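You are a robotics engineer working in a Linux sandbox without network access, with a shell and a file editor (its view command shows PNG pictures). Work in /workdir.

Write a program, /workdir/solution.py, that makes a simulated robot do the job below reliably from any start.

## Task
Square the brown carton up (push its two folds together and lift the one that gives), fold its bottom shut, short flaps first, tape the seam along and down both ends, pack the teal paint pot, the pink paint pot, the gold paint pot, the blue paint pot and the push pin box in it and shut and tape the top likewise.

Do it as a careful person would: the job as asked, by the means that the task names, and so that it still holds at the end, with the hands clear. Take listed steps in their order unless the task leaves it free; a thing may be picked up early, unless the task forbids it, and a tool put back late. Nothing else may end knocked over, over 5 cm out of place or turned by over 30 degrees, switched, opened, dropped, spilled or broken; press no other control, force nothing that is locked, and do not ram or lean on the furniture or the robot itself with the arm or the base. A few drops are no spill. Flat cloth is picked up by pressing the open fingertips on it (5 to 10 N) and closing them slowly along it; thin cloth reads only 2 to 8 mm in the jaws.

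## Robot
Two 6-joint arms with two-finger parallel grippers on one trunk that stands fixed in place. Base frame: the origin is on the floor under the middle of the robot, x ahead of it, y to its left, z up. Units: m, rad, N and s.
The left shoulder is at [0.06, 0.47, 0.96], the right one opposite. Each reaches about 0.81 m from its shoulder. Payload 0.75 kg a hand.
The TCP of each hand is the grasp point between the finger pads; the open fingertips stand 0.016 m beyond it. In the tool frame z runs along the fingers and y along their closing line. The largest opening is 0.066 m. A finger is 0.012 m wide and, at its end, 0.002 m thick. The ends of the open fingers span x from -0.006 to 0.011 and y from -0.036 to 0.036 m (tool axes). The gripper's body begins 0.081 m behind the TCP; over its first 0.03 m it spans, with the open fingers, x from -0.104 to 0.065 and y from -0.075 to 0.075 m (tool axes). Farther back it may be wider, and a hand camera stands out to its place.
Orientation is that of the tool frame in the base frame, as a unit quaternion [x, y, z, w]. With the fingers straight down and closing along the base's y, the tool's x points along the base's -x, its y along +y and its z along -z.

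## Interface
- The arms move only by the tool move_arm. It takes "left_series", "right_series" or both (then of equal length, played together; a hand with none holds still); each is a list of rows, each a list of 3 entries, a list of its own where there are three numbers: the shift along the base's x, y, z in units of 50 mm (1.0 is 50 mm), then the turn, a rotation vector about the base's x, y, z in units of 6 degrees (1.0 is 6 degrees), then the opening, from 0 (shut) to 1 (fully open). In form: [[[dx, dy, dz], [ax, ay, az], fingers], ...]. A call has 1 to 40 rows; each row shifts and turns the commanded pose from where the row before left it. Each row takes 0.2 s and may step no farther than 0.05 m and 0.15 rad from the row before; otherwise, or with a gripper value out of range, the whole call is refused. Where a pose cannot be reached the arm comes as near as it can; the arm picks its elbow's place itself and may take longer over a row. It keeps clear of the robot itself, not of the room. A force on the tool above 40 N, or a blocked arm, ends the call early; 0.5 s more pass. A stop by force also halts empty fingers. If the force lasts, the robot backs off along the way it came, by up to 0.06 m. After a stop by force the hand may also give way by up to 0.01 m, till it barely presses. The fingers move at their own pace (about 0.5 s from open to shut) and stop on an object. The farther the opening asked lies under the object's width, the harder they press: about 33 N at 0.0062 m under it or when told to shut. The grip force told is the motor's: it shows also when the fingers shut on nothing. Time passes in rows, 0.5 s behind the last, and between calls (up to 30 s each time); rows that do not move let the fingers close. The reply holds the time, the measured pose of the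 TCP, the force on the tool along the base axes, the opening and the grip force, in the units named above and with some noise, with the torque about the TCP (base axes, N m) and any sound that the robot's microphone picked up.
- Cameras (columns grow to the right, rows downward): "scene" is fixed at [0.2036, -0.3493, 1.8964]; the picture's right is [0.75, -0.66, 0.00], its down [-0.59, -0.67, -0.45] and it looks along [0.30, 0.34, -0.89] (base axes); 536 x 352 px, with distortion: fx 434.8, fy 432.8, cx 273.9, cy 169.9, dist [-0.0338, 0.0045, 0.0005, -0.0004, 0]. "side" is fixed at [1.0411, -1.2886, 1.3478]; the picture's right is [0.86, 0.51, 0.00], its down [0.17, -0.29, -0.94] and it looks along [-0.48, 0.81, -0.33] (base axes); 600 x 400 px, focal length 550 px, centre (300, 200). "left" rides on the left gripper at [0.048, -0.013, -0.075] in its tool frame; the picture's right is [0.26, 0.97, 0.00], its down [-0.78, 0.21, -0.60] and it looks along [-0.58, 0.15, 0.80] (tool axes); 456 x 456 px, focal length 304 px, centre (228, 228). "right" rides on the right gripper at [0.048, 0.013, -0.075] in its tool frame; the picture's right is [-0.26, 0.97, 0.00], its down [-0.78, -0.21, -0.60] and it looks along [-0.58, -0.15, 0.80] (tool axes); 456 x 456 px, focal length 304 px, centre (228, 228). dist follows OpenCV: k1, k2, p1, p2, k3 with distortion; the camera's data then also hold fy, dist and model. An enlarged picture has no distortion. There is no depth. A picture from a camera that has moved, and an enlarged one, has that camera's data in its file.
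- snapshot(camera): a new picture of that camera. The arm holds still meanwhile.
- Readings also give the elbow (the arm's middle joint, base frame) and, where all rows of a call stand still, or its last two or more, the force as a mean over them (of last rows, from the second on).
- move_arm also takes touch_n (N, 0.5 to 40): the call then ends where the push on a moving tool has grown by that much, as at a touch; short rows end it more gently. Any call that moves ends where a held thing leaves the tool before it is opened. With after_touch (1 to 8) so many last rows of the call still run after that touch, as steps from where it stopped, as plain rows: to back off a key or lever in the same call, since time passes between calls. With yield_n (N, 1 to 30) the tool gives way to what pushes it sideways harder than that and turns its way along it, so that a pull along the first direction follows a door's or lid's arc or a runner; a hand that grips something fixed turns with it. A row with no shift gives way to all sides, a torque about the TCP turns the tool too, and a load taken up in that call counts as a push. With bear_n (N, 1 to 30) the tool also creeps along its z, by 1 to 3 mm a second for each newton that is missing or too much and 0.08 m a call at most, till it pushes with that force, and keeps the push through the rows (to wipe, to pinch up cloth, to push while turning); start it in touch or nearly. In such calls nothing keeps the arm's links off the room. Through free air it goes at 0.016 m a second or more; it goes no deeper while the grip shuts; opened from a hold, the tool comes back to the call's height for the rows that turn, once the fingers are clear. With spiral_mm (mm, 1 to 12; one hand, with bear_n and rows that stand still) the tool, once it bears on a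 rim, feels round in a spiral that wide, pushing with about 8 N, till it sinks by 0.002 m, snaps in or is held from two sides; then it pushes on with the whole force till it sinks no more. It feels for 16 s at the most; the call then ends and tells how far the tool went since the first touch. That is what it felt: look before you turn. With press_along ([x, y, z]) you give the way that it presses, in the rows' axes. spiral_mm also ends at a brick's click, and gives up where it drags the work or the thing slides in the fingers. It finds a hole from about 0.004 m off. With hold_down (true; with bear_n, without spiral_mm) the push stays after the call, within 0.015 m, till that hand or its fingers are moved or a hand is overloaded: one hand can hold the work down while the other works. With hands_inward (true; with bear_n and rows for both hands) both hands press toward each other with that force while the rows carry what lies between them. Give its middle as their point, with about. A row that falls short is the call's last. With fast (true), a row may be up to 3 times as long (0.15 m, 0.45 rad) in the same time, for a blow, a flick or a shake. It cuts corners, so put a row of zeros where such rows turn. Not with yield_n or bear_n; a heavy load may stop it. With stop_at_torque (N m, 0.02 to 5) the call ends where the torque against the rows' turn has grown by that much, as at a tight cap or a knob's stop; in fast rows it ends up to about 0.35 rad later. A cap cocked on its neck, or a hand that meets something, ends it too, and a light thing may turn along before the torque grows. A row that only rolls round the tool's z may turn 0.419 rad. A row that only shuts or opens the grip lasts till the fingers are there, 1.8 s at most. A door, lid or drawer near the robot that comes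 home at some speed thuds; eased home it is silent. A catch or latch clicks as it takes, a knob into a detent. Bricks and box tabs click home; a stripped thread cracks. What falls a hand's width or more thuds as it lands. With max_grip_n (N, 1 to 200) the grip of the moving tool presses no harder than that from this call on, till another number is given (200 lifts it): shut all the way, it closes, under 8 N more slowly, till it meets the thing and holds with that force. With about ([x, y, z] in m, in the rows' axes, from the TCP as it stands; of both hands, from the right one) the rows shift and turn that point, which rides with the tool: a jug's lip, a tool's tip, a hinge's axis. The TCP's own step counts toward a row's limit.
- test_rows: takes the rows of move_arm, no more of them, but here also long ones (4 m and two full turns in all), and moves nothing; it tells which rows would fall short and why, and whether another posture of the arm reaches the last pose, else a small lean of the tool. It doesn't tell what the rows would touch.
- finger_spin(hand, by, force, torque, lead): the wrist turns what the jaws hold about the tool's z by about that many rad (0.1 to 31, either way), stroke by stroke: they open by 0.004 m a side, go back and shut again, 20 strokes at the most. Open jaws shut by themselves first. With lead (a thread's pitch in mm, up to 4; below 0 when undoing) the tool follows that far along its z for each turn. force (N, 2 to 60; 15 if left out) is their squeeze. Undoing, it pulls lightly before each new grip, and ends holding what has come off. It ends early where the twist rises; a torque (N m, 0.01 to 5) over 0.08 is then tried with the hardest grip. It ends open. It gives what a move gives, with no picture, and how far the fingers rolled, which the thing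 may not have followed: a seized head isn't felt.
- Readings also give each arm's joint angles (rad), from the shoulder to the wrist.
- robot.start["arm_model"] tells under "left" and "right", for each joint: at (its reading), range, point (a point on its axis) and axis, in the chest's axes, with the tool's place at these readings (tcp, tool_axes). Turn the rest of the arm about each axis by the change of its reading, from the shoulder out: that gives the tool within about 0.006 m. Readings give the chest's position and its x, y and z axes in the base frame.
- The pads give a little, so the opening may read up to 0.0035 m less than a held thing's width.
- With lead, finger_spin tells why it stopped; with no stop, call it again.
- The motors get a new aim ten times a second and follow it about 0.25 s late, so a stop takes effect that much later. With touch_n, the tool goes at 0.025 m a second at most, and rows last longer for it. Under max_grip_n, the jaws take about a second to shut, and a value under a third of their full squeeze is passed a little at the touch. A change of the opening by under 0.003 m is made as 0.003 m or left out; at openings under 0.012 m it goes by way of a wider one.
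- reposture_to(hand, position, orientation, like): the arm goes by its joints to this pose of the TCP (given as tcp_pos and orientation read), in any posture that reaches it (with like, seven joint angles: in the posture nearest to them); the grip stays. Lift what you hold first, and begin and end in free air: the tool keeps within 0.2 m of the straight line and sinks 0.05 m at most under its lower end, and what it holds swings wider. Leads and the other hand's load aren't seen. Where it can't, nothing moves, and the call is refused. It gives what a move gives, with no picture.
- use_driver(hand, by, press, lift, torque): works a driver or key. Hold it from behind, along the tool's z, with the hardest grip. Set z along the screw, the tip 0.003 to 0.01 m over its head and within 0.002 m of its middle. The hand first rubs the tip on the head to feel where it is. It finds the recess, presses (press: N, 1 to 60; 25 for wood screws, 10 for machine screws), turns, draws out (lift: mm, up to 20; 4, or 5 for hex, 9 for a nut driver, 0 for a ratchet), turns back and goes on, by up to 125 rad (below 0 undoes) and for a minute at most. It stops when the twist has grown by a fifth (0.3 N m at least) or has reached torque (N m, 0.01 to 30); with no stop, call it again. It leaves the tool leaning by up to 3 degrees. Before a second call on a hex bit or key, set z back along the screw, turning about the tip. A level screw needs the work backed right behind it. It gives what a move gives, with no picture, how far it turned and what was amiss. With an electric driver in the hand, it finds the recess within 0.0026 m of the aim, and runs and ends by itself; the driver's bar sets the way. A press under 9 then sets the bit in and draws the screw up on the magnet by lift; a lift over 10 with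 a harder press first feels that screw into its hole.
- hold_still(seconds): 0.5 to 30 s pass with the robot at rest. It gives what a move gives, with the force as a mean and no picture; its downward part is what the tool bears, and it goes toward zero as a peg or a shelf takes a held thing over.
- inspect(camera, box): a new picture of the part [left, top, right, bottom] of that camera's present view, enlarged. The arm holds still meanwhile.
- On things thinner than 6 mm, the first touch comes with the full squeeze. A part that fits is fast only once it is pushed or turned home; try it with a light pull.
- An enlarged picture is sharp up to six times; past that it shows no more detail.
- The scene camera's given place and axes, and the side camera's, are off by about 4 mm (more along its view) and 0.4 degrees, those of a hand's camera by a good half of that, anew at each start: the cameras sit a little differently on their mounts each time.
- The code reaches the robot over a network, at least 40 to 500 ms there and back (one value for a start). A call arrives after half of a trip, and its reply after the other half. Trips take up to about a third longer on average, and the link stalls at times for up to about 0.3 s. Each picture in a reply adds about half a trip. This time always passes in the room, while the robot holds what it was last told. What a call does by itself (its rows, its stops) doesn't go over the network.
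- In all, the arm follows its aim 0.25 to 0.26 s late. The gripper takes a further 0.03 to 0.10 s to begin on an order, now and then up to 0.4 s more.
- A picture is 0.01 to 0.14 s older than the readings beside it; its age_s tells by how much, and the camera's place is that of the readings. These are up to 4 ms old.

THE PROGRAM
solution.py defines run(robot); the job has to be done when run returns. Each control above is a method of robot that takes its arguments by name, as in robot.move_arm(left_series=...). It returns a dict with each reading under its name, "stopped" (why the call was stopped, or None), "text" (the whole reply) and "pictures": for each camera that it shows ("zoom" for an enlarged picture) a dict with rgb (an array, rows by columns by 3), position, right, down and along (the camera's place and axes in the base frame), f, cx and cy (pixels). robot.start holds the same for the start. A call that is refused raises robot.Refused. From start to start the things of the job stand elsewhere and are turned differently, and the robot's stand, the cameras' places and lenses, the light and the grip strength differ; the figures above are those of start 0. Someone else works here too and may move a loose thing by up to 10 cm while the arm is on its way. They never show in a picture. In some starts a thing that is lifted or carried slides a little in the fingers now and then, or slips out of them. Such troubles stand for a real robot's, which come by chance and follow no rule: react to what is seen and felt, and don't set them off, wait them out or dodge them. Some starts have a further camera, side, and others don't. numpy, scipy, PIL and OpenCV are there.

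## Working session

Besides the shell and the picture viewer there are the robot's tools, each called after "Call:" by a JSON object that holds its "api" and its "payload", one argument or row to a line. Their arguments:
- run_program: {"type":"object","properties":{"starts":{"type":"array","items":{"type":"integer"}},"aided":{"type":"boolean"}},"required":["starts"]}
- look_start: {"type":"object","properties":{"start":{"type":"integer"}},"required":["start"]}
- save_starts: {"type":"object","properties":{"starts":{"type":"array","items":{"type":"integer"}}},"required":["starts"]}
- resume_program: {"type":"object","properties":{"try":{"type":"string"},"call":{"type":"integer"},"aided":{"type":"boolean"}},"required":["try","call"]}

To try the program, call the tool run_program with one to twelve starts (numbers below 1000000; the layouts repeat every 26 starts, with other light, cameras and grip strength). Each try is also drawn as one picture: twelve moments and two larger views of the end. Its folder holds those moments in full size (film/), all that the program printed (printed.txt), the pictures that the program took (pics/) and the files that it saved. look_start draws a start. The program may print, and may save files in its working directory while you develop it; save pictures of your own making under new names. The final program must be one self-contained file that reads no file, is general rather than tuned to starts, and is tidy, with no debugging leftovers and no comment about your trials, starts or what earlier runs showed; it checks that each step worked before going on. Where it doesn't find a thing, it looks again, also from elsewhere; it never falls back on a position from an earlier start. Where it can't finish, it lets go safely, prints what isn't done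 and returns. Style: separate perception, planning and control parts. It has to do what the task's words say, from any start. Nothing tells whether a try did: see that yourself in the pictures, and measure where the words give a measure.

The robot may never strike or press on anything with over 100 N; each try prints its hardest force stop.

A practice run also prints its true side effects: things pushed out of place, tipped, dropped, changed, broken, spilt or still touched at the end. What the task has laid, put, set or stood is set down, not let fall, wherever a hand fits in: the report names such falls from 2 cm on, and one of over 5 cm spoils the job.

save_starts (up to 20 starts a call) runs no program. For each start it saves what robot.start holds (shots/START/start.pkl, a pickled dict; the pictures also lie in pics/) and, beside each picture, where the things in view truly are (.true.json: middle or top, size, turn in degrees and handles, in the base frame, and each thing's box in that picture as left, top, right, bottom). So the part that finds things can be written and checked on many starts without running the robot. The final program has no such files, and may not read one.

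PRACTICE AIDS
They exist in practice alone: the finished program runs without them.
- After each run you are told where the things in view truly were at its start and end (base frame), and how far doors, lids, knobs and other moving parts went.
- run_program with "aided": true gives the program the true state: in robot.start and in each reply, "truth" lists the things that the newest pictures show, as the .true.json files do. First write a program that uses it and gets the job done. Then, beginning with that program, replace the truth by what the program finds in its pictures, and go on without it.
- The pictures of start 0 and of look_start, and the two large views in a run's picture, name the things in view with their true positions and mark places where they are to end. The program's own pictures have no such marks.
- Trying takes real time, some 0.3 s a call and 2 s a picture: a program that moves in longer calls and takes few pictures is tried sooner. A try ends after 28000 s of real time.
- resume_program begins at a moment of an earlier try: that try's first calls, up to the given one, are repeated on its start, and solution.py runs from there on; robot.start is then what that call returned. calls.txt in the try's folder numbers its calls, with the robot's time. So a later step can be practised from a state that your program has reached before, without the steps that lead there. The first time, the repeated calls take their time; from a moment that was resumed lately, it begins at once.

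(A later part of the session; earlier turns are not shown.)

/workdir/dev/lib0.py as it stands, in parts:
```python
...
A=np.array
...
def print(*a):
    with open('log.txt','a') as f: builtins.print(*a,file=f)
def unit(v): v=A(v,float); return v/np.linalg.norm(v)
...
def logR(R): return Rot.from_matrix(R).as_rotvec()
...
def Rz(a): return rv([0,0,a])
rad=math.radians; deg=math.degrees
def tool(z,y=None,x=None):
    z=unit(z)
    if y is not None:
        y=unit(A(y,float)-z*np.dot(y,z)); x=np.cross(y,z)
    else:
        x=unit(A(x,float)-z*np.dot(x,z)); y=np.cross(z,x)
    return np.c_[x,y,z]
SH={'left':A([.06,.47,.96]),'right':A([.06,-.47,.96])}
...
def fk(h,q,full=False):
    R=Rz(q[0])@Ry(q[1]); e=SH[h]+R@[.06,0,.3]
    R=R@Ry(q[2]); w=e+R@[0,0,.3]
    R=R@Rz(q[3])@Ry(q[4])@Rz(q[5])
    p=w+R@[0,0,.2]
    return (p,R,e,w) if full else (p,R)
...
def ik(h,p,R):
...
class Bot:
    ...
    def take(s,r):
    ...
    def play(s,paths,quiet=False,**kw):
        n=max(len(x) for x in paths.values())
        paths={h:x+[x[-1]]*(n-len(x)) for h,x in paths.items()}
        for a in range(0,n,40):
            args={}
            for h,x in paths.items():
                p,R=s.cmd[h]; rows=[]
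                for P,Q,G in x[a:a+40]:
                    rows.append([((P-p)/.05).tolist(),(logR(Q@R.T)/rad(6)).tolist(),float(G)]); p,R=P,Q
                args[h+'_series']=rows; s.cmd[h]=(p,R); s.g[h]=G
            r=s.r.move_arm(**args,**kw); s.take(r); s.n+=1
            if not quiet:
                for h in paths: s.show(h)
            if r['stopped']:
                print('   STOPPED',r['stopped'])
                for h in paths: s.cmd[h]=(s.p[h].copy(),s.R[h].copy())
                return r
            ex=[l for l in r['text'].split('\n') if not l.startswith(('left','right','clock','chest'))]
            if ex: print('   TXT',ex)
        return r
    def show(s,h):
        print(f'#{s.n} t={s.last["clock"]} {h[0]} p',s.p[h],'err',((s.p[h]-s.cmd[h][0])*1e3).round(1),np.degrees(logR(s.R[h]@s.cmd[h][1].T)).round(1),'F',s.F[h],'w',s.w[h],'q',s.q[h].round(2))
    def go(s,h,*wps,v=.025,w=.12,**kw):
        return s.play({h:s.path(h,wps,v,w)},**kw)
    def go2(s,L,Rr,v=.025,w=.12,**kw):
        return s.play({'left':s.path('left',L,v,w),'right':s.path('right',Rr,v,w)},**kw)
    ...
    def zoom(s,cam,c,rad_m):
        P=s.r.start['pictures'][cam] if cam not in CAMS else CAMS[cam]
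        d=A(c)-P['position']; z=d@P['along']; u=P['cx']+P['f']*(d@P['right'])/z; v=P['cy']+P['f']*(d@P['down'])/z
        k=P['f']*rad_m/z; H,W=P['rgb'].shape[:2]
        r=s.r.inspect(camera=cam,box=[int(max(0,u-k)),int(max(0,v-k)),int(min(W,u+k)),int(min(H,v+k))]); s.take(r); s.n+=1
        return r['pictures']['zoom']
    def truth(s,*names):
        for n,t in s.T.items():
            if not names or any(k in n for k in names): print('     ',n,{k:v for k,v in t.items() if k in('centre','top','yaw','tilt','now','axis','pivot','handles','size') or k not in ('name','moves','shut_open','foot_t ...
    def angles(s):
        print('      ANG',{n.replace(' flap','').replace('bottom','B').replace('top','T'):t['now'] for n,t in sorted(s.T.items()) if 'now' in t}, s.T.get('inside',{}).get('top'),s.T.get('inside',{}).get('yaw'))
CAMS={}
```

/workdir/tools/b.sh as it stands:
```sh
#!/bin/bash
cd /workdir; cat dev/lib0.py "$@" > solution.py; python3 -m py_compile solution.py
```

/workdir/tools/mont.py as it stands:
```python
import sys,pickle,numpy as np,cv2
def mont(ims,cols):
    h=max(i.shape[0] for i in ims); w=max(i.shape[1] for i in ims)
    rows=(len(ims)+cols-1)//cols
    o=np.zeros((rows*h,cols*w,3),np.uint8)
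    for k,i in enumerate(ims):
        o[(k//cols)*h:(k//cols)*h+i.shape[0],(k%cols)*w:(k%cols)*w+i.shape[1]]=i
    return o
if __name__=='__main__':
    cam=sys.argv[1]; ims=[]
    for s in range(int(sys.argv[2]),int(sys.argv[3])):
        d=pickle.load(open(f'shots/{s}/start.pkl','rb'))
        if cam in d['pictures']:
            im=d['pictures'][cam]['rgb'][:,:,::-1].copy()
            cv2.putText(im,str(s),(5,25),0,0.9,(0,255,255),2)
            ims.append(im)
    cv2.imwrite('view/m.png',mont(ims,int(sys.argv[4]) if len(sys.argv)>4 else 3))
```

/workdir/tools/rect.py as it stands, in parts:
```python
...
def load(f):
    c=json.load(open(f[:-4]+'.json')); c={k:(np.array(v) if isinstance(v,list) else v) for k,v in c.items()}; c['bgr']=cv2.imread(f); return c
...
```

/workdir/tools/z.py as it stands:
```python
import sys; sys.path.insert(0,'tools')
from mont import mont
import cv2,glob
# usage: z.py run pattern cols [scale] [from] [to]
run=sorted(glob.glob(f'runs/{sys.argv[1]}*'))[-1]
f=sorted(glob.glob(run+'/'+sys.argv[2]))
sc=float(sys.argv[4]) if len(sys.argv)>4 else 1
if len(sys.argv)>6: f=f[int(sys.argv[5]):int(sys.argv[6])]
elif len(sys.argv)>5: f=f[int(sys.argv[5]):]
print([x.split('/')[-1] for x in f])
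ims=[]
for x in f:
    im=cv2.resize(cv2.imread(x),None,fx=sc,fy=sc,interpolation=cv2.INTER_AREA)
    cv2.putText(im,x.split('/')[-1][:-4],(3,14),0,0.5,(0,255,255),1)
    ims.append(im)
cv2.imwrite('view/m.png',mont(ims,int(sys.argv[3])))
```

View /workdir/view/m.png

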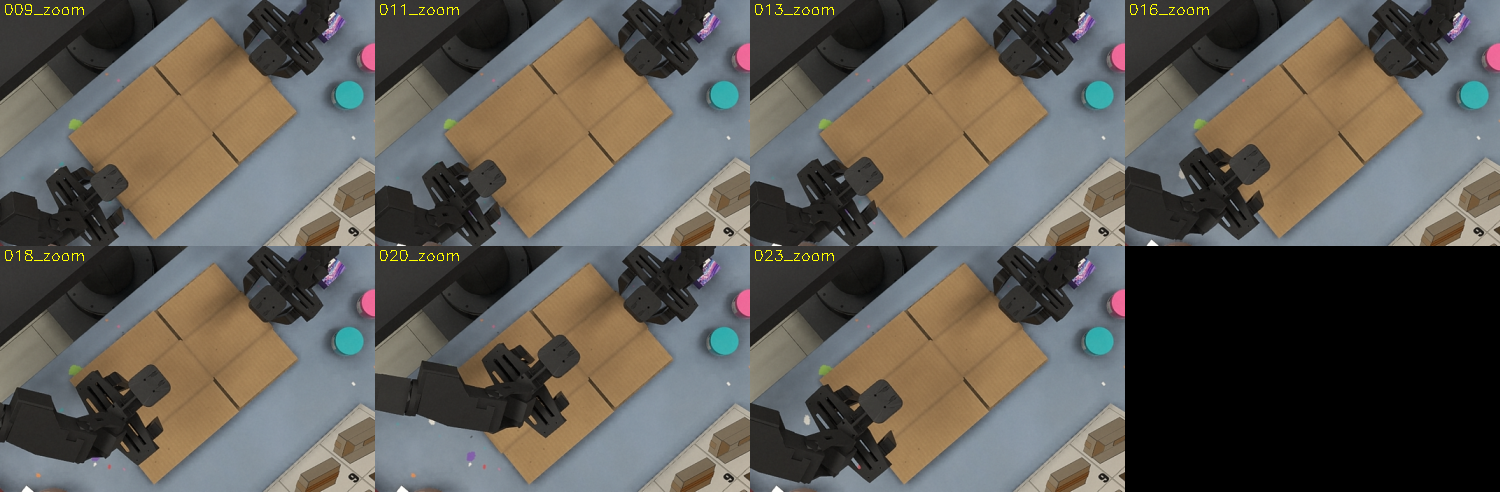

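```bash
cd /workdir; python3 - <<'E'
s=open('dev/lib0.py').read()
s=s.replace("""print(f'#{s.n} t={s.last["clock"]} {h[0]} p',s.p[h],'err',((s.p[h]-s.cmd[h][0])*1e3).round(1),np.degrees(logR(s.R[h]@s.cmd[h][1].T)).round(1),'F',s.F[h],'w',s.w[h],'q',s.q[h].round(2))""",
"""f=lambda v:' '.join(f'{x:.0f}' for x in v)
        print(f'#{s.n} {h[0]} p',f(s.p[h]*1e3),'e',f((s.p[h]-s.cmd[h][0])*1e3),'|',f(np.degrees(logR(s.R[h]@s.cmd[h][1].T))),'F',f(s.F[h]),'w',round(s.w[h]*1e3,1))""")
s=s.replace("print('   STOPPED',r['stopped'])","print('   STOPPED',r['stopped'][:110])")
s=s.replace("""print('      ANG',{n.replace(' flap','').replace('bottom','B').replace('top','T'):t['now'] for n,t in sorted(s.T.items()) if 'now' in t}, s.T.get('inside',{}).get('top'),s.T.get('inside',{}).get('yaw'))""",
"""print('   ANG',' '.join(n[0]+n.split()[1][0].upper()+f"={t['now']:.0f}" for n,t in sorted(s.T.items()) if 'now' in t), s.T.get('inside',{}).get('top'),s.T.get('inside',{}).get('yaw'))""")
open('dev/lib0.py','w').write(s)
E
cat > dev/e2.py <<'E'
def run(robot):
    b=Bot(robot)
    o=A([.43,.025,.74]); X=A([0,-1,0.]); Y=A([1,0,0.]); Z=A([0,0,1.])
    def C(x,y,z): return o+x*X+y*Y+z*Z
    def tl(a): return -Z*np.cos(rad(a))+X*np.sin(rad(a))
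    RL=tool(tl(25),y=Y); RR=tool(tl(-20),y=-Y)
    def tip(p,R): return p-R[:,2]*.016
    def look(): b.zoom('scene',C(.07,0,.05),.22); b.angles()
    b.go2([(tip(C(-.125,0,.10),RL),RL,1)],[(tip(C(.28,0,.10),RR),RR,1)])
    b.go2([(tip(C(-.125,0,.02),RL),RL,1)],[(tip(C(.28,0,.02),RR),RR,1)])
    b.go('left',(tip(C(-.125,0,-.01),RL),),v=.004,touch_n=6)
    b.go('right',(tip(C(.28,0,-.01),RR),),v=.004,touch_n=6)
    zl=b.p['left'][2]-.002; zr=b.p['right'][2]-.002
    p=tip(C(-.104,0,0),RL); p[2]=zl; b.go('left',(p,),v=.005)
    p=tip(C(.238,0,0),RR); p[2]=zr; b.go('right',(p,),v=.005)
    look()
    for a in (10,20,40,65,90):
        r=.14
        b.go('right',(tip(C(.098+r*np.cos(rad(a)),0,r*np.sin(rad(a))*(1 if a<50 else .9)),RR),),v=.008)
        look()
    b.go('right',(tip(C(.2,0,.15),RR),),v=.008)
    look()
E
tools/b.sh dev/e2.py
```

```text
(no output)
```

Call:
{"api": "run_program", "payload": {
  "starts": [17],
  "aided": true
}}

```text
start 17: the program ran to its end; ended at 26 s after 19 calls; force stops 0; side effects: none; picture: runs/008_start17/film.png
truly, at the start (base frame, m): brown carton middle [0.43, 0.025, 0.742], turned -90.0 degrees; teal paint pot middle [0.59, 0.215, 0.76], turned -79.0 degrees; brown carton inside top [0.388, 0.025, 0.818], turned -90.0 degrees; pink paint pot middle [0.57, 0.3, 0.76], turned -76.0 degrees; gold paint pot middle [0.605, -0.285, 0.76], turned -99.0 degrees; blue paint pot middle [0.62, -0.37, 0.76], turned -103.0 degrees; push pin box middle [0.45, 0.28, 0.757], turned -87.0 degrees; brown carton left bottom flap middle [0.348, 0.055, 0.748], turned to 0.0 degrees (shut 90.0, open 0.0); brown carton back bottom flap middle [0.344, -0.125, 0.751], turned to 0.0 degrees (shut 90.0, open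 0.0); brown carton left wall middle [0.43, 0.055, 0.748], turned to 2.0 degrees (shut 90.0, open 0.0); brown carton front bottom flap middle [0.344, 0.025, 0.742], turned to 0.0 degrees (shut 90.0, open 0.0); brown carton back wall middle [0.43, -0.125, 0.751], turned to 178.0 degrees (shut 90.0, open 0.0); brown carton left top flap middle [0.512, 0.055, 0.748], turned to 0.0 degrees (shut 90.0, open 0.0); brown carton front top flap middle [0.516, 0.025, 0.742], turned to 0.0 degrees (shut 90.0, open 0.0); brown carton back top flap middle [0.516, -0.125, 0.751], turned to 0.0 degrees (shut 90.0, open 0.0); red tape gun middle [0.442, -0.421, 0.769], turned 10.0 degrees
truly, at the end (base frame, m): brown carton middle [0.458, 0.056, 0.742], turned -92.0 degrees; teal paint pot middle [0.59, 0.215, 0.76], turned -79.0 degrees; brown carton inside top [0.416, 0.058, 0.819], turned -92.0 degrees; pink paint pot middle [0.57, 0.3, 0.76], turned -76.0 degrees; gold paint pot middle [0.605, -0.285, 0.76], turned -99.0 degrees; blue paint pot middle [0.62, -0.37, 0.76], turned -103.0 degrees; push pin box middle [0.45, 0.28, 0.757], turned -87.0 degrees; brown carton left wall middle [0.46, 0.086, 0.748], turned to 2.0 degrees (shut 90.0, open 0.0); brown carton left bottom flap middle [0.377, 0.09, 0.748], turned to 0.1 degrees (shut 90.0, open 0.0); brown carton left top flap middle [0.542, 0.083, 0.748], turned to 0.1 degrees (shut 90.0, open 0.0); brown carton front bottom flap middle [0.372, 0.06, 0.742], turned to 0.0 degrees (shut 90.0, open 0.0); brown carton front top flap middle [0.545, 0.053, 0.742], turned to -0.0 degrees (shut 90.0, open 0.0); brown carton back wall middle [0.452, -0.093, 0.751], turned to 178.0 degrees (shut 90.0, open 0.0); brown carton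 back bottom flap middle [0.366, -0.09, 0.751], turned to 0.3 degrees (shut 90.0, open 0.0); brown carton right top flap middle [0.533, -0.127, 0.744], turned to -0.1 degrees (shut 90.0, open 0.0); brown carton back top flap middle [0.538, -0.097, 0.751], turned to 0.4 degrees (shut 90.0, open 0.0)
truly, parts that move: brown carton left bottom flap turns from 90 (shut) to 0 (open) degrees: 0 at the start, 0 to 0.1 on the way, 0.1 at the end; brown carton back bottom flap turns from 90 (shut) to 0 (open) degrees: 0 at the start, 0 to 0.3 on the way, 0.3 at the end; brown carton left wall turns from 90 (shut) to 0 (open) degrees: 2 at the start, 2 to 2 on the way, 2 at the end; brown carton front bottom flap turns from 90 (shut) to 0 (open) degrees: 0 at the start, 0 to 0 on the way, 0 at the end; brown carton back wall turns from 90 (shut) to 0 (open) degrees: 178 at the start, 178 to 178 on the way, 178 at the end; brown carton left top flap turns from 90 (shut) to 0 (open) degrees: 0 at the start, 0 to 0.1 on the way, 0.1 at the end; brown carton front top flap turns from 90 (shut) to 0 (open) degrees: 0 at the start, 0 to 0 on the way, -0 at the end; brown carton back top flap turns from 90 (shut) to 0 (open) degrees: 0 at the start, 0 to 0.4 on the way, 0.4 at the end
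```

```bash
cd /workdir; cut -c1-150 runs/008*/log.txt; python3 tools/z.py 008 'pics/*zoom.png' 4 0.7; cp view/m.png view/m1.png; python3 tools/z.py 008 'film/*.png' 2 0.7 8 12
```

```text
#1 l p 426 160 854 e -5 4 -1 | 0 2 -0 F -7 3 2 w 66.1
#1 r p 423 -260 856 e -7 1 1 | 0 2 0 F -5 -1 1 w 66.1
#2 l p 430 158 780 e -0 1 5 | -0 1 -0 F 1 -1 2 w 66.1
#2 r p 426 -259 780 e -5 1 5 | 0 1 1 F -0 2 3 w 66.1
#3 l p 429 159 758 e -1 2 13 | -1 1 -0 F 0 -0 3 w 65.3
   STOPPED stopped in row 8 (left hand): the force on the tool changed by as much as was asked; the commanded pose now li
#4 r p 425 -260 757 e -5 0 12 | 1 1 1 F -0 -1 1 w 65.9
   STOPPED stopped in row 8 (right hand): the force on the tool changed by as much as was asked; the commanded pose now l
#5 l p 430 138 758 e -0 2 2 | 0 -0 -0 F -6 4 3 w 66.1
#6 r p 433 -230 756 e 3 -11 1 | -0 0 -0 F -7 -8 6 w 66.1
   ANG bB=0 bT=0 bW=178 fB=0 fT=0 lB=0 lT=0 lW=2 [0.392, 0.035, 0.819] -94.0
#8 r p 430 -229 769 e -1 -13 -10 | -1 1 -1 F 2 -4 -6 w 66.1
   ANG bB=0 bT=0 bW=178 fB=0 fT=0 lB=0 lT=0 lW=2 [0.391, 0.039, 0.823] -95.0
#10 r p 431 -228 791 e 1 -18 -12 | -1 1 -1 F -0 -6 -5 w 66.1
   ANG bB=0 bT=0 bW=178 fB=0 fT=0 lB=0 lT=0 lW=2 [0.392, 0.044, 0.829] -95.0
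#12 r p 442 -216 832 e 12 -31 -13 | -2 1 -2 F 0 -13 -2 w 65.9
   ANG bT=0 bW=178 fB=0 fT=0 lB=0 lT=0 lW=2 rB=-0 rT=-0 [0.399, 0.061, 0.84] -94.0
#14 r p 464 -194 867 e 34 -56 -2 | -3 -1 -4 F -7 -28 6 w 65.7
   ANG bT=0 bW=178 fB=0 lB=0 lT=0 lW=2 rB=-0 rT=-0 rW=2 [0.412, 0.085, 0.848] -92.0
#16 r p 471 -189 866 e 41 -110 -16 | -4 -1 -5 F 7 3 -2 w 66.1
   STOPPED stopped in row 4 (right hand): the arm was blocked (hand on something outside); the commanded pose is now the 
   ANG bT=0 bW=178 fB=0 fT=0 lB=0 lT=0 lW=2 rB=-0 rT=-0 [0.418, 0.089, 0.848] -92.0
#18 r p 435 -184 907 e 5 -3 2 | 0 -0 -0 F 8 4 -2 w 66.1
   TXT ['stops so far: 1']
   ANG bB=0 bT=0 bW=178 fB=0 fT=-0 lB=0 lT=0 lW=2 [0.416, 0.058, 0.819] -92.0
['009_zoom.png', '011_zoom.png', '013_zoom.png', '016_zoom.png', '018_zoom.png', '020_zoom.png', '023_zoom.png']
['08_25s.png', '09_25s.png', '10_26s.png', '11_26s.png']
```

View /workdir/view/m1.png

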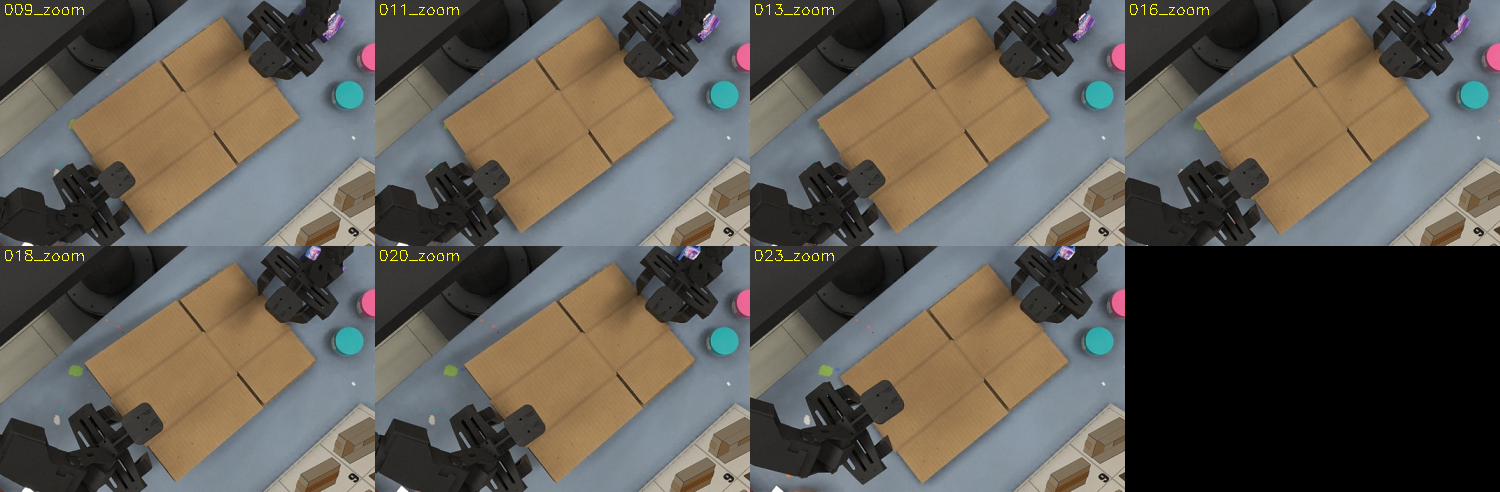

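View /workdir/view/m.png

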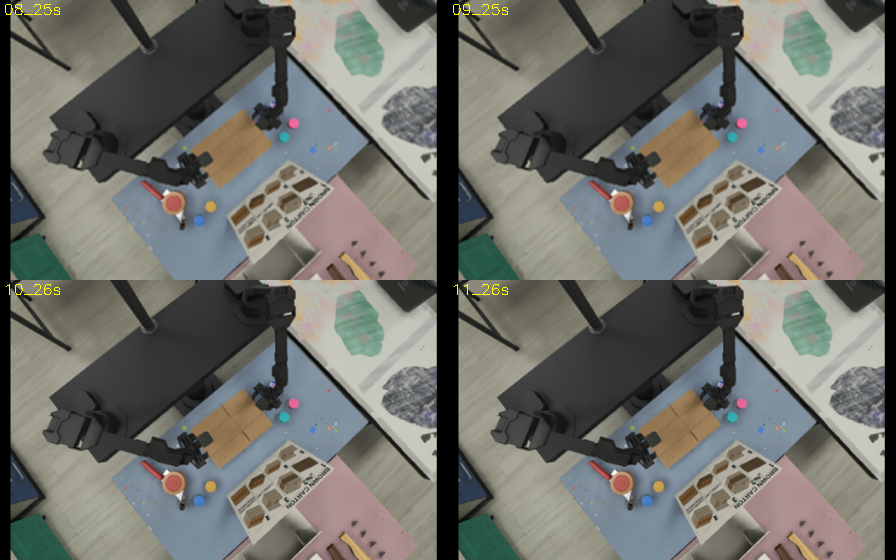

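```bash
cd /workdir; python3 - <<'E'
s=open('dev/lib0.py').read()
s=s.replace("""f"={t['now']:.0f}" """,'''f"={t['now']:.1f}" ''')
s=s.replace("r=s.r.move_arm(**args,**kw); s.take(r); s.n+=1","r=s.r.move_arm(**args,**kw); s.take(r); s.n+=1\n            s.log.append((dict(s.cmd),{k:v for k,v in r.items() if k not in('pictures','text')},kw)); pickle.dump(s.log,open('calls.pkl','wb'))")
s+='''
def cframe(b):
    """carton frame from truth"""
    T=b.T; t=T['inside']; a=rad(t['yaw']); X=A([np.cos(a),np.sin(a),0]); Y=A([-np.sin(a),np.cos(a),0]); Z=A([0,0,1.])
    o=A(t['top'])+Y*.0421; o[2]=.74
    return o,X,Y,Z
def tip(p,R): return p-R[:,2]*.016
'''
open('dev/lib0.py','w').write(s)
E
cat > dev/e3.py <<'E'
def run(robot):
    b=Bot(robot)
    for aL,aR in [(22,45),(30,35),(17,52)]:
        o,X,Y,Z=cframe(b)
        def C(x,y,z): return o+x*X+y*Y+z*Z
        def tl(a): return -Z*np.cos(rad(a))+X*np.sin(rad(a))
        RL=tool(tl(aL),y=Y); RR=tool(tl(-aR),y=-Y)
        print('TRIAL',aL,aR)
        b.go2([(tip(C(-.125,0,.06),RL),RL,1)],[(tip(C(.275,0,.06),RR),RR,1)],quiet=True)
        b.go2([(tip(C(-.125,0,.015),RL),RL,1)],[(tip(C(.275,0,.015),RR),RR,1)],quiet=True)
        b.go('left',(tip(C(-.125,0,-.01),RL),),v=.004,touch_n=6)
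        b.go('right',(tip(C(.275,0,-.01),RR),),v=.004,touch_n=6)
        pl=b.p['left']-Z*.003; pr=b.p['right']-Z*.003
        b.go2([(pl+X*.018,)],[(pr-X*.018,)],v=.005)
        if aL==22:
            for h in SH: b.r.inspect(camera=h,box=[100,80,356,300])
        z=[[[0,0,0],[0,0,0],1]]*10
        for n in (10,20,30):
            r=b.r.move_arm(left_series=z,right_series=z,bear_n=n,hands_inward=True); b.take(r); b.show('left'); b.show('right'); print(r['stopped']); b.angles()
        b.zoom('side',C(.07,0,.05),.22); b.angles()
        for h in SH: b.cmd[h]=(b.p[h].copy(),b.R[h].copy())
        b.go2([(b.p['left']-X*.07,)],[(b.p['right']+X*.07,)],v=.01)
        if b.T['left wall']['now']>5: break
E
tools/b.sh dev/e3.py
```

```text
(no output)
```

Call:
{"api": "run_program", "payload": {
  "starts": [1],
  "aided": true
}}

```text
start 1: the program ran to its end; ended at 55 s after 32 calls; force stops 2, the hardest at 40 N; side effects: kit gold is still touched; picture: runs/009_start1/film.png
truly, at the start (base frame, m): brown carton middle [0.448, 0.084, 0.742], turned -84.0 degrees; teal paint pot middle [0.639, 0.237, 0.76], turned -64.0 degrees; brown carton inside top [0.406, 0.079, 0.818], turned -84.0 degrees; pink paint pot middle [0.718, 0.363, 0.76], turned -105.0 degrees; gold paint pot middle [0.565, -0.28, 0.76], turned -73.0 degrees; blue paint pot middle [0.672, -0.277, 0.76], turned -100.0 degrees; push pin box middle [0.477, 0.373, 0.757], turned -91.0 degrees; brown carton left bottom flap middle [0.363, 0.105, 0.748], turned to 0.0 degrees (shut 90.0, open 0.0); brown carton left wall middle [0.445, 0.114, 0.748], turned to 2.0 degrees (shut 90.0, open 0.0); brown carton front bottom flap middle [0.362, 0.075, 0.742], turned to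 0.0 degrees (shut 90.0, open 0.0); brown carton left top flap middle [0.527, 0.122, 0.748], turned to 0.0 degrees (shut 90.0, open 0.0); brown carton front top flap middle [0.534, 0.092, 0.742], turned to 0.0 degrees (shut 90.0, open 0.0); brown carton back bottom flap middle [0.378, -0.074, 0.751], turned to 0.0 degrees (shut 90.0, open 0.0); brown carton back wall middle [0.464, -0.065, 0.751], turned to 178.0 degrees (shut 90.0, open 0.0)
truly, at the end (base frame, m): brown carton middle [0.492, 0.062, 0.742], turned -84.0 degrees; teal paint pot middle [0.639, 0.237, 0.76], turned -64.0 degrees; brown carton inside top [0.45, 0.058, 0.818], turned -84.0 degrees; pink paint pot middle [0.718, 0.363, 0.76], turned -105.0 degrees; gold paint pot middle [0.583, -0.357, 0.76], turned -53.0 degrees; blue paint pot middle [0.672, -0.277, 0.76], turned -100.0 degrees; push pin box middle [0.477, 0.373, 0.757], turned -91.0 degrees; brown carton left wall middle [0.489, 0.092, 0.748], turned to 2.0 degrees (shut 90.0, open 0.0); brown carton right wall middle [0.51, -0.117, 0.744], turned to 2.0 degrees (shut 90.0, open 0.0); brown carton left top flap middle [0.571, 0.101, 0.748], turned to -0.0 degrees (shut 90.0, open 0.0); brown carton left bottom flap middle [0.407, 0.084, 0.748], turned to 0.0 degrees (shut 90.0, open 0.0); brown carton right top flap middle [0.592, -0.108, 0.745], turned to 0.3 degrees (shut 90.0, open 0.0); brown carton right bottom flap middle [0.428, -0.125, 0.744], turned to 0.0 degrees (shut 90.0, open 0.0); red tape gun middle [0.582, -0.436, 0.769], turned 0.0 degrees; brown carton back wall middle [0.507, -0.087, 0.751], turned to 178.0 degrees (shut 90.0, open 0.0); brown carton front top flap middle [0.578, 0.071, 0.742], turned to 0.3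 degrees (shut 90.0, open 0.0)
truly, parts that move: brown carton left bottom flap turns from 90 (shut) to 0 (open) degrees: 0 at the start, 0 to 0 on the way, 0 at the end; brown carton left wall turns from 90 (shut) to 0 (open) degrees: 2 at the start, 2 to 2 on the way, 2 at the end; brown carton front bottom flap turns from 90 (shut) to 0 (open) degrees: 0 at the start, 0 to 0 on the way, 0 at the end; brown carton left top flap turns from 90 (shut) to 0 (open) degrees: 0 at the start, 0 to 0 on the way, -0 at the end; brown carton front top flap turns from 90 (shut) to 0 (open) degrees: 0 at the start, 0 to 0.4 on the way, 0.3 at the end; brown carton back bottom flap turns from 90 (shut) to 0 (open) degrees: 0 at the start, 0 to 0 on the way, 0 at the end; brown carton back wall turns from 90 (shut) to 0 (open) degrees: 178 at the start, 178 to 178 on the way, 178 at the end; brown carton right wall turns from 90 (shut) to 0 (open) degrees: 2 at the start, 2 to 2 on the way, 2 at the end
```

```bash
cd /workdir; grep -v STOPPED runs/009*/log.txt | cut -c1-150 ; python3 tools/z.py 009 'pics/*zoom.png' 3 0.8
```

```text
TRIAL 22 45
#3 l p 430 214 761 e -4 0 16 | -1 1 -1 F 0 -1 0 w 65.9
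#4 r p 471 -206 758 e -7 -5 17 | 1 1 -0 F -1 0 1 w 65.9
#5 l p 434 203 761 e 2 7 3 | 0 -0 1 F -5 4 3 w 65.9
#5 r p 471 -193 758 e 2 -5 3 | -0 -0 -0 F -6 -4 4 w 65.9
#5 l p 438 191 760 e 7 -6 2 | 1 0 1 F -11 14 11 w 65.3
#5 r p 476 -187 757 e 7 1 2 | -1 -0 -1 F -9 -12 7 w 65.2
None
   ANG bT=0.0 bW=178.0 fB=0.0 lB=0.0 lT=0.0 lW=2.0 rB=-0.0 rT=0.1 rW=2.0 [0.406, 0.074, 0.819] -87.0
#5 l p 445 190 760 e 13 -7 2 | 2 0 1 F -18 25 20 w 65.2
#5 r p 484 -188 756 e 15 1 1 | -1 -1 -2 F -11 -21 10 w 64.6
None
   ANG bT=0.0 bW=178.0 fB=0.0 lB=0.0 lT=-0.0 lW=2.0 rB=-0.0 rT=0.3 rW=2.0 [0.413, 0.074, 0.819] -86.0
#5 l p 447 189 761 e 15 -7 3 | 2 0 0 F 1 2 3 w 65.3
#5 r p 487 -188 757 e 18 1 2 | -1 -1 -3 F 3 0 0 w 66.1
stopped in row 3 (left hand): the force on the tool passed its limit at 40 N (the readings are from after the stop); the commanded pose is now the mea
   ANG bT=0.0 bW=178.0 fB=0.0 lB=0.0 lT=-0.0 lW=2.0 rB=-0.0 rT=0.3 rW=2.0 [0.416, 0.073, 0.819] -86.0
   ANG bT=0.0 bW=178.0 fB=0.0 lB=0.0 lT=-0.0 lW=2.0 rB=-0.0 rT=0.3 rW=2.0 [0.415, 0.073, 0.819] -86.0
#7 l p 437 248 761 e -2 -10 0 | -1 -0 -1 F 5 -5 -1 w 65.9
#7 r p 487 -240 757 e -8 17 0 | 1 -0 2 F 2 6 2 w 65.9
   TXT ['stops so far: 1, the hardest at 40 N']
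TRIAL 30 35
   TXT ['stops so far: 1, the hardest at 40 N']
   TXT ['stops so far: 1, the hardest at 40 N']
#10 l p 448 210 761 e 0 1 17 | -0 -0 1 F -2 1 0 w 65.9
#11 r p 474 -209 757 e -3 -2 14 | 0 0 0 F -1 -0 1 w 65.9
#12 l p 452 199 761 e 3 7 3 | -0 -0 0 F -6 4 4 w 66.1
#12 r p 474 -196 756 e 2 -5 3 | -0 -0 -0 F -7 -5 6 w 65.9
   TXT ['stops so far: 1, the hardest at 40 N']
#12 l p 461 191 762 e 12 -1 4 | 0 -1 1 F -6 13 9 w 66.1
#12 r p 482 -191 756 e 9 -0 2 | -1 -1 -1 F -7 -12 5 w 65.9
None
   ANG bT=0.0 bW=178.0 fT=0.4 lB=0.0 lT=-0.0 lW=2.0 rB=-0.0 rT=0.3 rW=2.0 [0.417, 0.071, 0.818] -87.0
#12 l p 474 190 762 e 25 -2 4 | 1 -1 2 F -8 23 15 w 66.1
#12 r p 496 -194 756 e 23 -3 2 | -1 -1 -4 F -5 -21 9 w 65.5
None
   ANG bT=0.0 bW=178.0 fT=0.3 lB=0.0 lT=-0.0 lW=2.0 rB=-0.0 rT=0.3 rW=2.0 [0.42, 0.068, 0.818] -85.0
#12 l p 487 190 762 e 38 -2 4 | 2 -1 4 F -2 2 3 w 66.1
#12 r p 511 -195 757 e 38 -4 3 | -2 -2 -6 F 2 0 0 w 66.1
stopped in row 9 (right hand): the arm was blocked (hand on something outside); the commanded pose is now the measured one
   ANG bT=0.0 bW=178.0 fT=0.3 lB=0.0 lT=-0.0 lW=2.0 rB=-0.0 rT=0.3 rW=2.0 [0.422, 0.066, 0.819] -84.0
   ANG bT=0.0 bW=178.0 fT=0.3 lB=0.0 lT=-0.0 lW=2.0 rB=-0.0 rT=0.3 rW=2.0 [0.422, 0.066, 0.819] -84.0
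#14 l p 480 250 762 e -2 -10 0 | -1 0 -0 F 5 -5 -1 w 66.1
#14 r p 511 -250 758 e -4 14 1 | 1 1 1 F 6 5 2 w 66.1
   TXT ['stops so far: 2, the hardest at 40 N']
TRIAL 17 52
   TXT ['stops so far: 2, the hardest at 40 N']
   TXT ['stops so far: 2, the hardest at 40 N']
#17 l p 454 200 760 e 3 1 15 | -0 -1 -0 F -2 2 1 w 65.9
#18 r p 492 -218 764 e -2 -2 24 | -0 0 -0 F -0 0 -2 w 66.1
#19 l p 456 188 760 e 1 6 3 | 0 -0 0 F -6 5 4 w 66.1
#19 r p 489 -202 764 e -0 -3 3 | 0 -0 -0 F -7 -2 3 w 66.1
   TXT ['stops so far: 2, the hardest at 40 N']
#19 l p 466 178 760 e 11 -5 3 | 1 -0 1 F -8 14 8 w 65.9
#19 r p 496 -194 765 e 7 5 4 | -1 -1 -1 F -5 -10 6 w 66.1
None
   ANG bT=0.0 bW=178.0 fT=0.3 lB=0.0 lT=-0.0 lW=2.0 rB=-0.0 rT=0.3 rW=2.0 [0.43, 0.061, 0.819] -86.0
#19 l p 478 176 760 e 22 -7 3 | 2 -0 1 F -11 23 14 w 65.5
#19 r p 510 -197 765 e 20 2 4 | -1 -1 -4 F -9 -20 10 w 66.1
None
   ANG bW=178.0 fB=0.0 fT=0.3 lB=0.0 lT=-0.0 lW=2.0 rB=-0.0 rT=0.3 rW=2.0 [0.442, 0.059, 0.82] -85.0
#19 l p 487 175 760 e 31 -8 3 | 3 0 2 F 3 -2 3 w 66.1
#19 r p 521 -198 764 e 32 2 3 | -1 -2 -6 F 2 1 0 w 66.1
stopped in row 7 (left hand): the force on the tool passed its limit at 40 N (the readings are from after the stop); the commanded pose is now the mea
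   ANG bW=178.0 fB=0.0 fT=0.3 lB=0.0 lT=-0.0 lW=2.0 rB=0.0 rT=0.3 rW=2.0 [0.451, 0.057, 0.821] -84.0
   ANG bW=178.0 fB=0.0 fT=0.3 lB=0.0 lT=-0.0 lW=2.0 rB=0.0 rT=0.3 rW=2.0 [0.451, 0.057, 0.821] -84.0
#21 l p 478 234 760 e -1 -10 0 | -1 -0 -0 F 7 -5 -2 w 66.1
#21 r p 526 -262 761 e -2 6 -3 | 0 0 1 F 6 2 -3 w 66.1
   TXT ['stops so far: 3, the hardest at 40 N']
['008_zoom.png', '009_zoom.png', '014_zoom.png', '027_zoom.png', '040_zoom.png']
```

View /workdir/view/m.png

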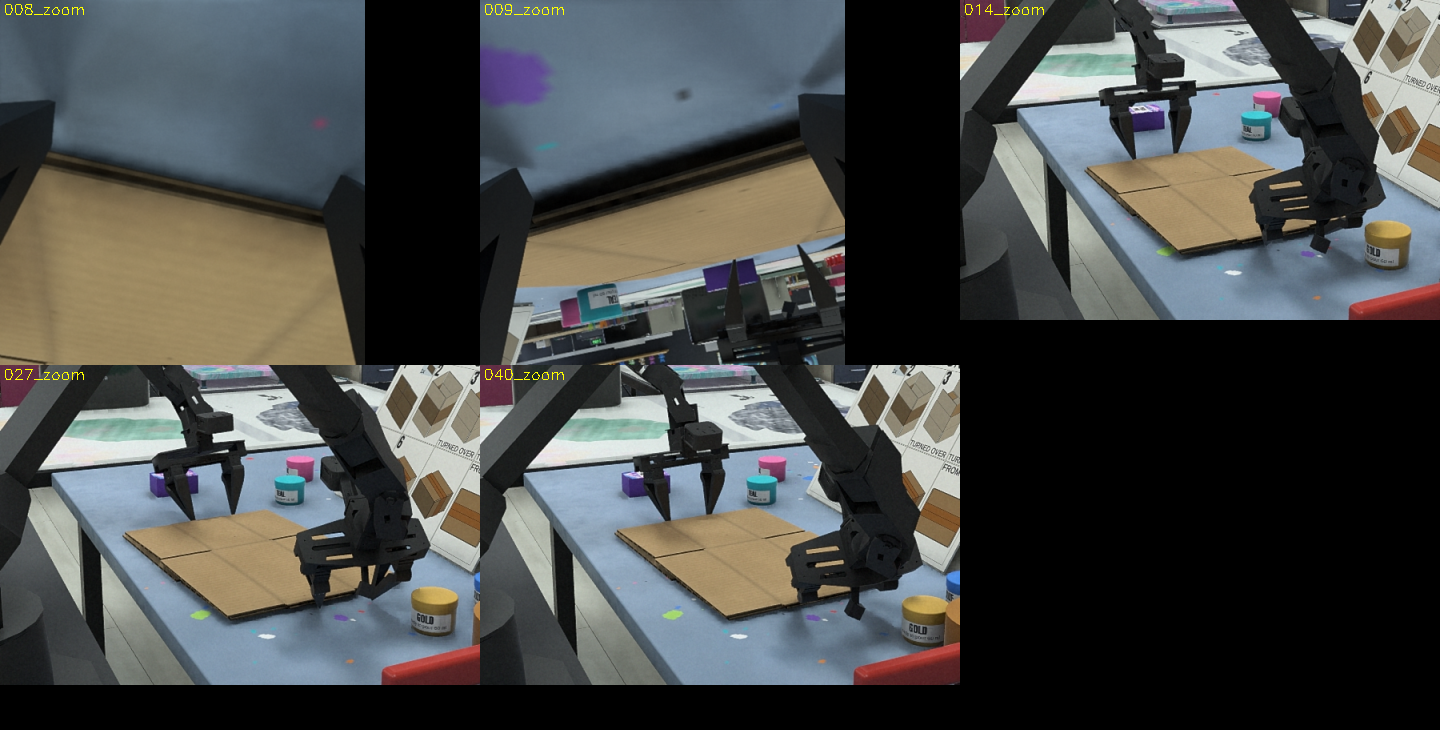

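```bash
cd /workdir; python3 - <<'E'
s=open('dev/lib0.py').read()
s=s.replace("if not l.startswith(('left','right','clock','chest'))","if not l.startswith(('left','right','clock','chest','stops so'))")
s=s.replace("    def show(s,h):","""    def qpath(s,h,p,R,g=None,dq=.1,branch=None):
        q0=min(ik(h,*s.cmd[h]) or [s.q[h]],key=lambda q:np.abs(q-s.q[h]).sum())
        sol=ik(h,p,R)
        if branch: sol=[q for q in sol if q[4]*branch>0]
        q1=min(sol,key=lambda q:np.abs(q-q0).sum())
        print('   q',q0.round(2),'->',q1.round(2))
        g=s.g[h] if g is None else g
        n=int(np.ceil(max(np.abs(q1-q0).max()/dq,1)))
        while True:
            ps=[fk(h,q0+(q1-q0)*i/n) for i in range(n+1)]
            if all(np.linalg.norm(a[0]-c[0])<.03 and np.linalg.norm(logR(a[1]@c[1].T))<.13 for a,c in zip(ps,ps[1:])): break
            n+=1
        return [(a[0],a[1],g) for a in ps[1:]]
    def goq(s,h,p,R,g=None,dq=.1,branch=None,**kw): return s.play({h:s.qpath(h,p,R,g,dq,branch)},**kw)
    def show(s,h):""")
s+='''
def gunframe(t):
    a=rad(t['yaw']); return A(t['centre']),Rz(a)
GRIP=A([-.055,-.0176,-.006]); ROLLER=A([.1415,-.0505,0])
G2T=np.diag([-1.,1,-1])   # tool axes in the gun frame
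def gunpose(roller,m,phi):
    """TCP pose for the roller's middle at roller, moving along m, tilt phi (negative: handle leads)"""
    m=unit(m); dn=A([0,0,-1.]); gx=dn*np.cos(rad(phi))+m*np.sin(rad(phi)); gy=-m*np.cos(rad(phi))+dn*np.sin(rad(phi))
    G=np.c_[gx,gy,np.cross(gx,gy)]
    return A(roller)+G@(GRIP-ROLLER),G@G2T
def pickgun(b):
    c,G=gunframe(b.T['red tape gun']); p=c+G@GRIP; R=G@G2T
    b.go('right',(p+[0,0,.12],R,1))
    b.go('right',(p+[0,0,.04],R,1))
    e=b.p['right']-b.cmd['right'][0]; e[2]=0
    b.go('right',(p-e-[0,0,.004],R,1),v=.012)
    b.go('right',(None,None,0))
    b.go('right',(p+[0,0,.2],R,0),v=.02)
    return p,R
'''
open('dev/lib0.py','w').write(s)
E
cat > dev/e4.py <<'E'
def run(robot):
    b=Bot(robot); h='right'
    b.go('left',([.3,.42,1.05],))
    pickgun(b); b.truth('gun')
    m=A([-1,0,0.]); y=-.06
    def look(c,r=.2): b.zoom('side',c,r); b.truth('gun'); b.angles()
    b.goq(h,*gunpose([.52,y,.86],m,-20))
    look([.48,y,.92],.22)
    b.go(h,gunpose([.52,y,.79],m,-20))
    b.go(h,gunpose([.52,y,.75],m,-20),v=.005); look([.48,y,.8],.1)
    b.go(h,gunpose([.47,y,.75],m,-20),v=.005); look([.48,y,.8],.1)
    b.go(h,gunpose([.42,y,.75],m,-20),v=.005); look([.48,y,.8],.1)
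    b.go(h,gunpose([.39,y,.80],m,-20),v=.005); look([.45,y,.8],.1)
    b.go(h,*[gunpose([.39,y,.80],m,a) for a in range(-20,31,5)],v=.01); look([.45,y,.8],.1)
    b.go(h,gunpose([.36,y,.85],m,30),v=.005); look([.45,y,.8],.15)
    b.zoom('scene',[.45,y,.76],.15)
    for t in b.last['truth']: print(t['name'])
E
tools/b.sh dev/e4.py; python3 - <<'E'
import pickle
for s in list(range(14,26))+[0,12,5,6,8]:
    d=pickle.load(open(f'/workdir/shots/{s}/start.pkl','rb')); print(s,d['pictures']['side']['position'],d['pictures']['scene']['position'])
E
```

```text
14 [ 0.205  -0.8607  1.219 ] [0.2513 0.1453 1.7854]
15 [0.0362 0.7301 1.2157] [0.1138 0.3164 2.0805]
16 [0.2325 0.7843 1.2526] [0.2568 0.0766 1.7978]
17 [0.0626 0.7627 1.1576] [ 0.5006 -0.0889  1.8125]
18 [ 0.2238 -0.8526  1.2097] [0.4985 0.2322 1.983 ]
19 [ 0.1715 -0.876   1.1433] [ 0.2589 -0.3036  1.7637]
20 [0.2096 0.782  1.2451] [0.2689 0.0697 1.8007]
21 [0.2006 0.7697 1.2689] [ 0.2567 -0.0672  1.8042]
22 [ 0.0375 -0.8376  1.096 ] [0.2422 0.079  1.7948]
23 [-0.0355  1.094   1.2345] [0.513  0.3566 1.9708]
24 [ 0.2652 -0.9121  1.0791] [0.2507 0.0134 1.8024]
25 [0.1883 0.7797 1.2369] [0.2548 0.0859 1.7962]
0 [ 1.0411 -1.2886  1.3478] [ 0.2036 -0.3493  1.8964]
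12 [0.1524 0.7687 1.268 ] [ 0.1106 -0.2406  1.9178]
5 [-0.1585  0.9683  1.442 ] [ 0.117  -0.1285  1.9171]
6 [0.084  0.8071 1.1123] [ 0.6335 -0.2021  1.9348]
8 [0.1901 0.7738 1.3254] [ 0.1111 -0.2737  1.881 ]
```

```bash
cd /workdir; sed -i "s/b.go('left',(\[.3,.42,1.05\],))/b.go('left',([.2,.25,1.0],))/" dev/e4.py; tools/b.sh dev/e4.py
```

```text
(no output)
```

Call:
{"api": "run_program", "payload": {
  "starts": [20],
  "aided": true
}}

```text
start 20: the program ran to its end; ended at 43 s after 22 calls; force stops 0; side effects: kit gun is still touched; picture: runs/010_start20/film.png
truly, at the start (base frame, m): brown carton middle [0.43, 0.025, 0.742], turned -90.0 degrees; teal paint pot middle [0.59, 0.215, 0.76], turned -79.0 degrees; brown carton inside top [0.388, 0.025, 0.818], turned -90.0 degrees; pink paint pot middle [0.57, 0.3, 0.76], turned -76.0 degrees; gold paint pot middle [0.605, -0.285, 0.76], turned -99.0 degrees; blue paint pot middle [0.62, -0.37, 0.76], turned -103.0 degrees; push pin box middle [0.45, 0.28, 0.757], turned -87.0 degrees; brown carton back bottom flap middle [0.344, -0.125, 0.751], turned to 0.0 degrees (shut 90.0, open 0.0); brown carton back wall middle [0.43, -0.125, 0.751], turned to 178.0 degrees (shut 90.0, open 0.0); brown carton front bottom flap middle [0.344, 0.025, 0.742], turned to 0.0 degrees (shut 90.0, open 0.0); brown carton left bottom flap middle [0.348, 0.055, 0.748], turned to 0.0 degrees (shut 90.0, open 0.0); brown carton back top flap middle [0.516, -0.125, 0.751], turned to 0.0 degrees (shut 90.0, open 0.0); brown carton left wall middle [0.43, 0.055, 0.748], turned to 2.0 degrees (shut 90.0, open 0.0); brown carton front top flap middle [0.516, 0.025, 0.742], turned to 0.0 degrees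 (shut 90.0, open 0.0); brown carton left top flap middle [0.512, 0.055, 0.748], turned to 0.0 degrees (shut 90.0, open 0.0); red tape gun middle [0.442, -0.421, 0.769], turned 10.0 degrees
truly, at the end (base frame, m): brown carton middle [0.43, 0.025, 0.742], turned -90.0 degrees; teal paint pot middle [0.59, 0.215, 0.76], turned -79.0 degrees; brown carton inside top [0.388, 0.025, 0.818], turned -90.0 degrees; pink paint pot middle [0.57, 0.3, 0.76], turned -76.0 degrees; gold paint pot middle [0.605, -0.285, 0.76], turned -99.0 degrees; blue paint pot middle [0.62, -0.37, 0.76], turned -103.0 degrees; push pin box middle [0.45, 0.28, 0.757], turned -87.0 degrees; red tape gun middle [0.466, -0.017, 0.913], turned 128.0 degrees; brown carton back top flap middle [0.516, -0.125, 0.751], turned to 0.0 degrees (shut 90.0, open 0.0); brown carton back wall middle [0.43, -0.125, 0.751], turned to 178.0 degrees (shut 90.0, open 0.0); brown carton front top flap middle [0.516, 0.025, 0.742], turned to 0.0 degrees (shut 90.0, open 0.0); brown carton left top flap middle [0.512, 0.055, 0.748], turned to 0.3 degrees (shut 90.0, open 0.0); brown carton left wall middle [0.43, 0.055, 0.748], turned to 2.0 degrees (shut 90.0, open 0.0); brown carton back bottom flap middle [0.344, -0.125, 0.751], turned to 0.0 degrees (shut 90.0, open 0.0); brown carton front bottom flap middle [0.344, 0.025, 0.742], turned to 0.0 degrees (shut 90.0, open 0.0); brown carton left bottom flap middle [0.348, 0.055, 0.748], turned to 0.0 degrees (shut 90.0, open 0.0)
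truly, parts that move: brown carton back bottom flap turns from 90 (shut) to 0 (open) degrees: 0 at the start, 0 to 0 on the way, 0 at the end; brown carton back wall turns from 90 (shut) to 0 (open) degrees: 178 at the start, 178 to 178 on the way, 178 at the end; brown carton front bottom flap turns from 90 (shut) to 0 (open) degrees: 0 at the start, 0 to 0 on the way, 0 at the end; brown carton left bottom flap turns from 90 (shut) to 0 (open) degrees: 0 at the start, 0 to 0 on the way, 0 at the end; brown carton back top flap turns from 90 (shut) to 0 (open) degrees: 0 at the start, 0 to 0 on the way, 0 at the end; brown carton left wall turns from 90 (shut) to 0 (open) degrees: 2 at the start, 2 to 2 on the way, 2 at the end; brown carton front top flap turns from 90 (shut) to 0 (open) degrees: 0 at the start, 0 to 0 on the way, 0 at the end; brown carton left top flap turns from 90 (shut) to 0 (open) degrees: 0 at the start, 0 to 0.4 on the way, 0.3 at the end
```

```bash
cd /workdir; grep -v ANG runs/010*/log.txt | cut -c1-170 | head -50; python3 tools/z.py 010 'pics/*zoom.png' 4 0.8
```

```text
#1 l p 202 250 1005 e 2 0 5 | -0 -0 -0 F 3 -5 2 w 65.9
#2 r p 390 -446 891 e -1 2 8 | 1 -0 -0 F 3 1 3 w 65.9
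#3 r p 390 -446 812 e -0 2 9 | 1 -0 -0 F 2 2 3 w 65.9
#4 r p 392 -447 767 e 0 3 8 | 1 -0 -0 F 1 0 2 w 65.9
#5 r p 391 -448 765 e -0 2 6 | 1 -0 -0 F 2 0 4 w 22.2
#6 r p 385 -449 955 e -6 -1 -8 | 1 3 -0 F 0 0 -8 w 21.7
      red tape gun {'centre': [0.43, -0.426, 0.915], 'size': [0.307, 0.125, 0.058], 'yaw': 10.0, 'tilt': 41, 'handles': [[0.364, -0.455, 0.977]]}
   q [ 0.07 -0.04  1.95 -0.    1.23 -0.11] -> [0.47 0.54 1.48 1.79 1.15 0.72]
#7 r p 483 -57 1041 e -0 -3 -15 | -3 2 -1 F -9 -6 -3 w 21.7
      red tape gun {'centre': [0.504, -0.015, 0.984], 'size': [0.307, 0.125, 0.058], 'yaw': 65.0, 'tilt': 120, 'handles': [[0.465, -0.067, 1.053]]}
#9 r p 486 -56 978 e 2 -2 -8 | -3 1 -1 F 2 0 -1 w 21.7
#10 r p 485 -56 952 e 1 -2 6 | -1 1 -1 F -1 -1 5 w 21.7
      red tape gun {'centre': [0.503, -0.012, 0.896], 'size': [0.307, 0.125, 0.058], 'yaw': 66.0, 'tilt': 122, 'handles': [[0.463, -0.067, 0.963]]}
#12 r p 441 -56 949 e 7 -2 3 | -0 1 -2 F 7 3 -1 w 21.7
      red tape gun {'centre': [0.457, -0.013, 0.895], 'size': [0.307, 0.125, 0.058], 'yaw': 67.0, 'tilt': 123, 'handles': [[0.417, -0.069, 0.961]]}
#14 r p 390 -56 948 e 7 -2 2 | -1 1 -2 F 6 3 -1 w 21.7
      red tape gun {'centre': [0.405, -0.013, 0.895], 'size': [0.307, 0.125, 0.058], 'yaw': 67.0, 'tilt': 123, 'handles': [[0.366, -0.07, 0.961]]}
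#16 r p 356 -55 981 e 2 -1 -15 | -3 2 -1 F 7 4 -10 w 21.7
      red tape gun {'centre': [0.371, -0.016, 0.925], 'size': [0.307, 0.125, 0.058], 'yaw': 67.0, 'tilt': 121, 'handles': [[0.333, -0.069, 0.994]]}
#18 r p 512 -53 942 e -5 1 -12 | -3 1 -0 F -10 -4 -1 w 21.7
      red tape gun {'centre': [0.487, -0.014, 0.874], 'size': [0.307, 0.125, 0.058], 'yaw': 128.0, 'tilt': 117, 'handles': [[0.51, -0.064, 0.952]]}
#20 r p 492 -56 981 e 5 -2 -23 | -4 2 -1 F 10 4 -9 w 21.7
      red tape gun {'centre': [0.466, -0.017, 0.913], 'size': [0.307, 0.125, 0.058], 'yaw': 128.0, 'tilt': 116, 'handles': [[0.49, -0.066, 0.991]]}
brown carton
teal paint pot
brown carton inside
pink paint pot
gold paint pot
blue paint pot
push pin box
red tape gun
brown carton back top flap
brown carton back wall
brown carton front top flap
brown carton left top flap
brown carton left wall
brown carton back bottom flap
brown carton front bottom flap
brown carton left bottom flap
['010_zoom.png', '014_zoom.png', '017_zoom.png', '019_zoom.png', '022_zoom.png', '025_zoom.png', '027_zoom.png', '028_zoom.png']
```

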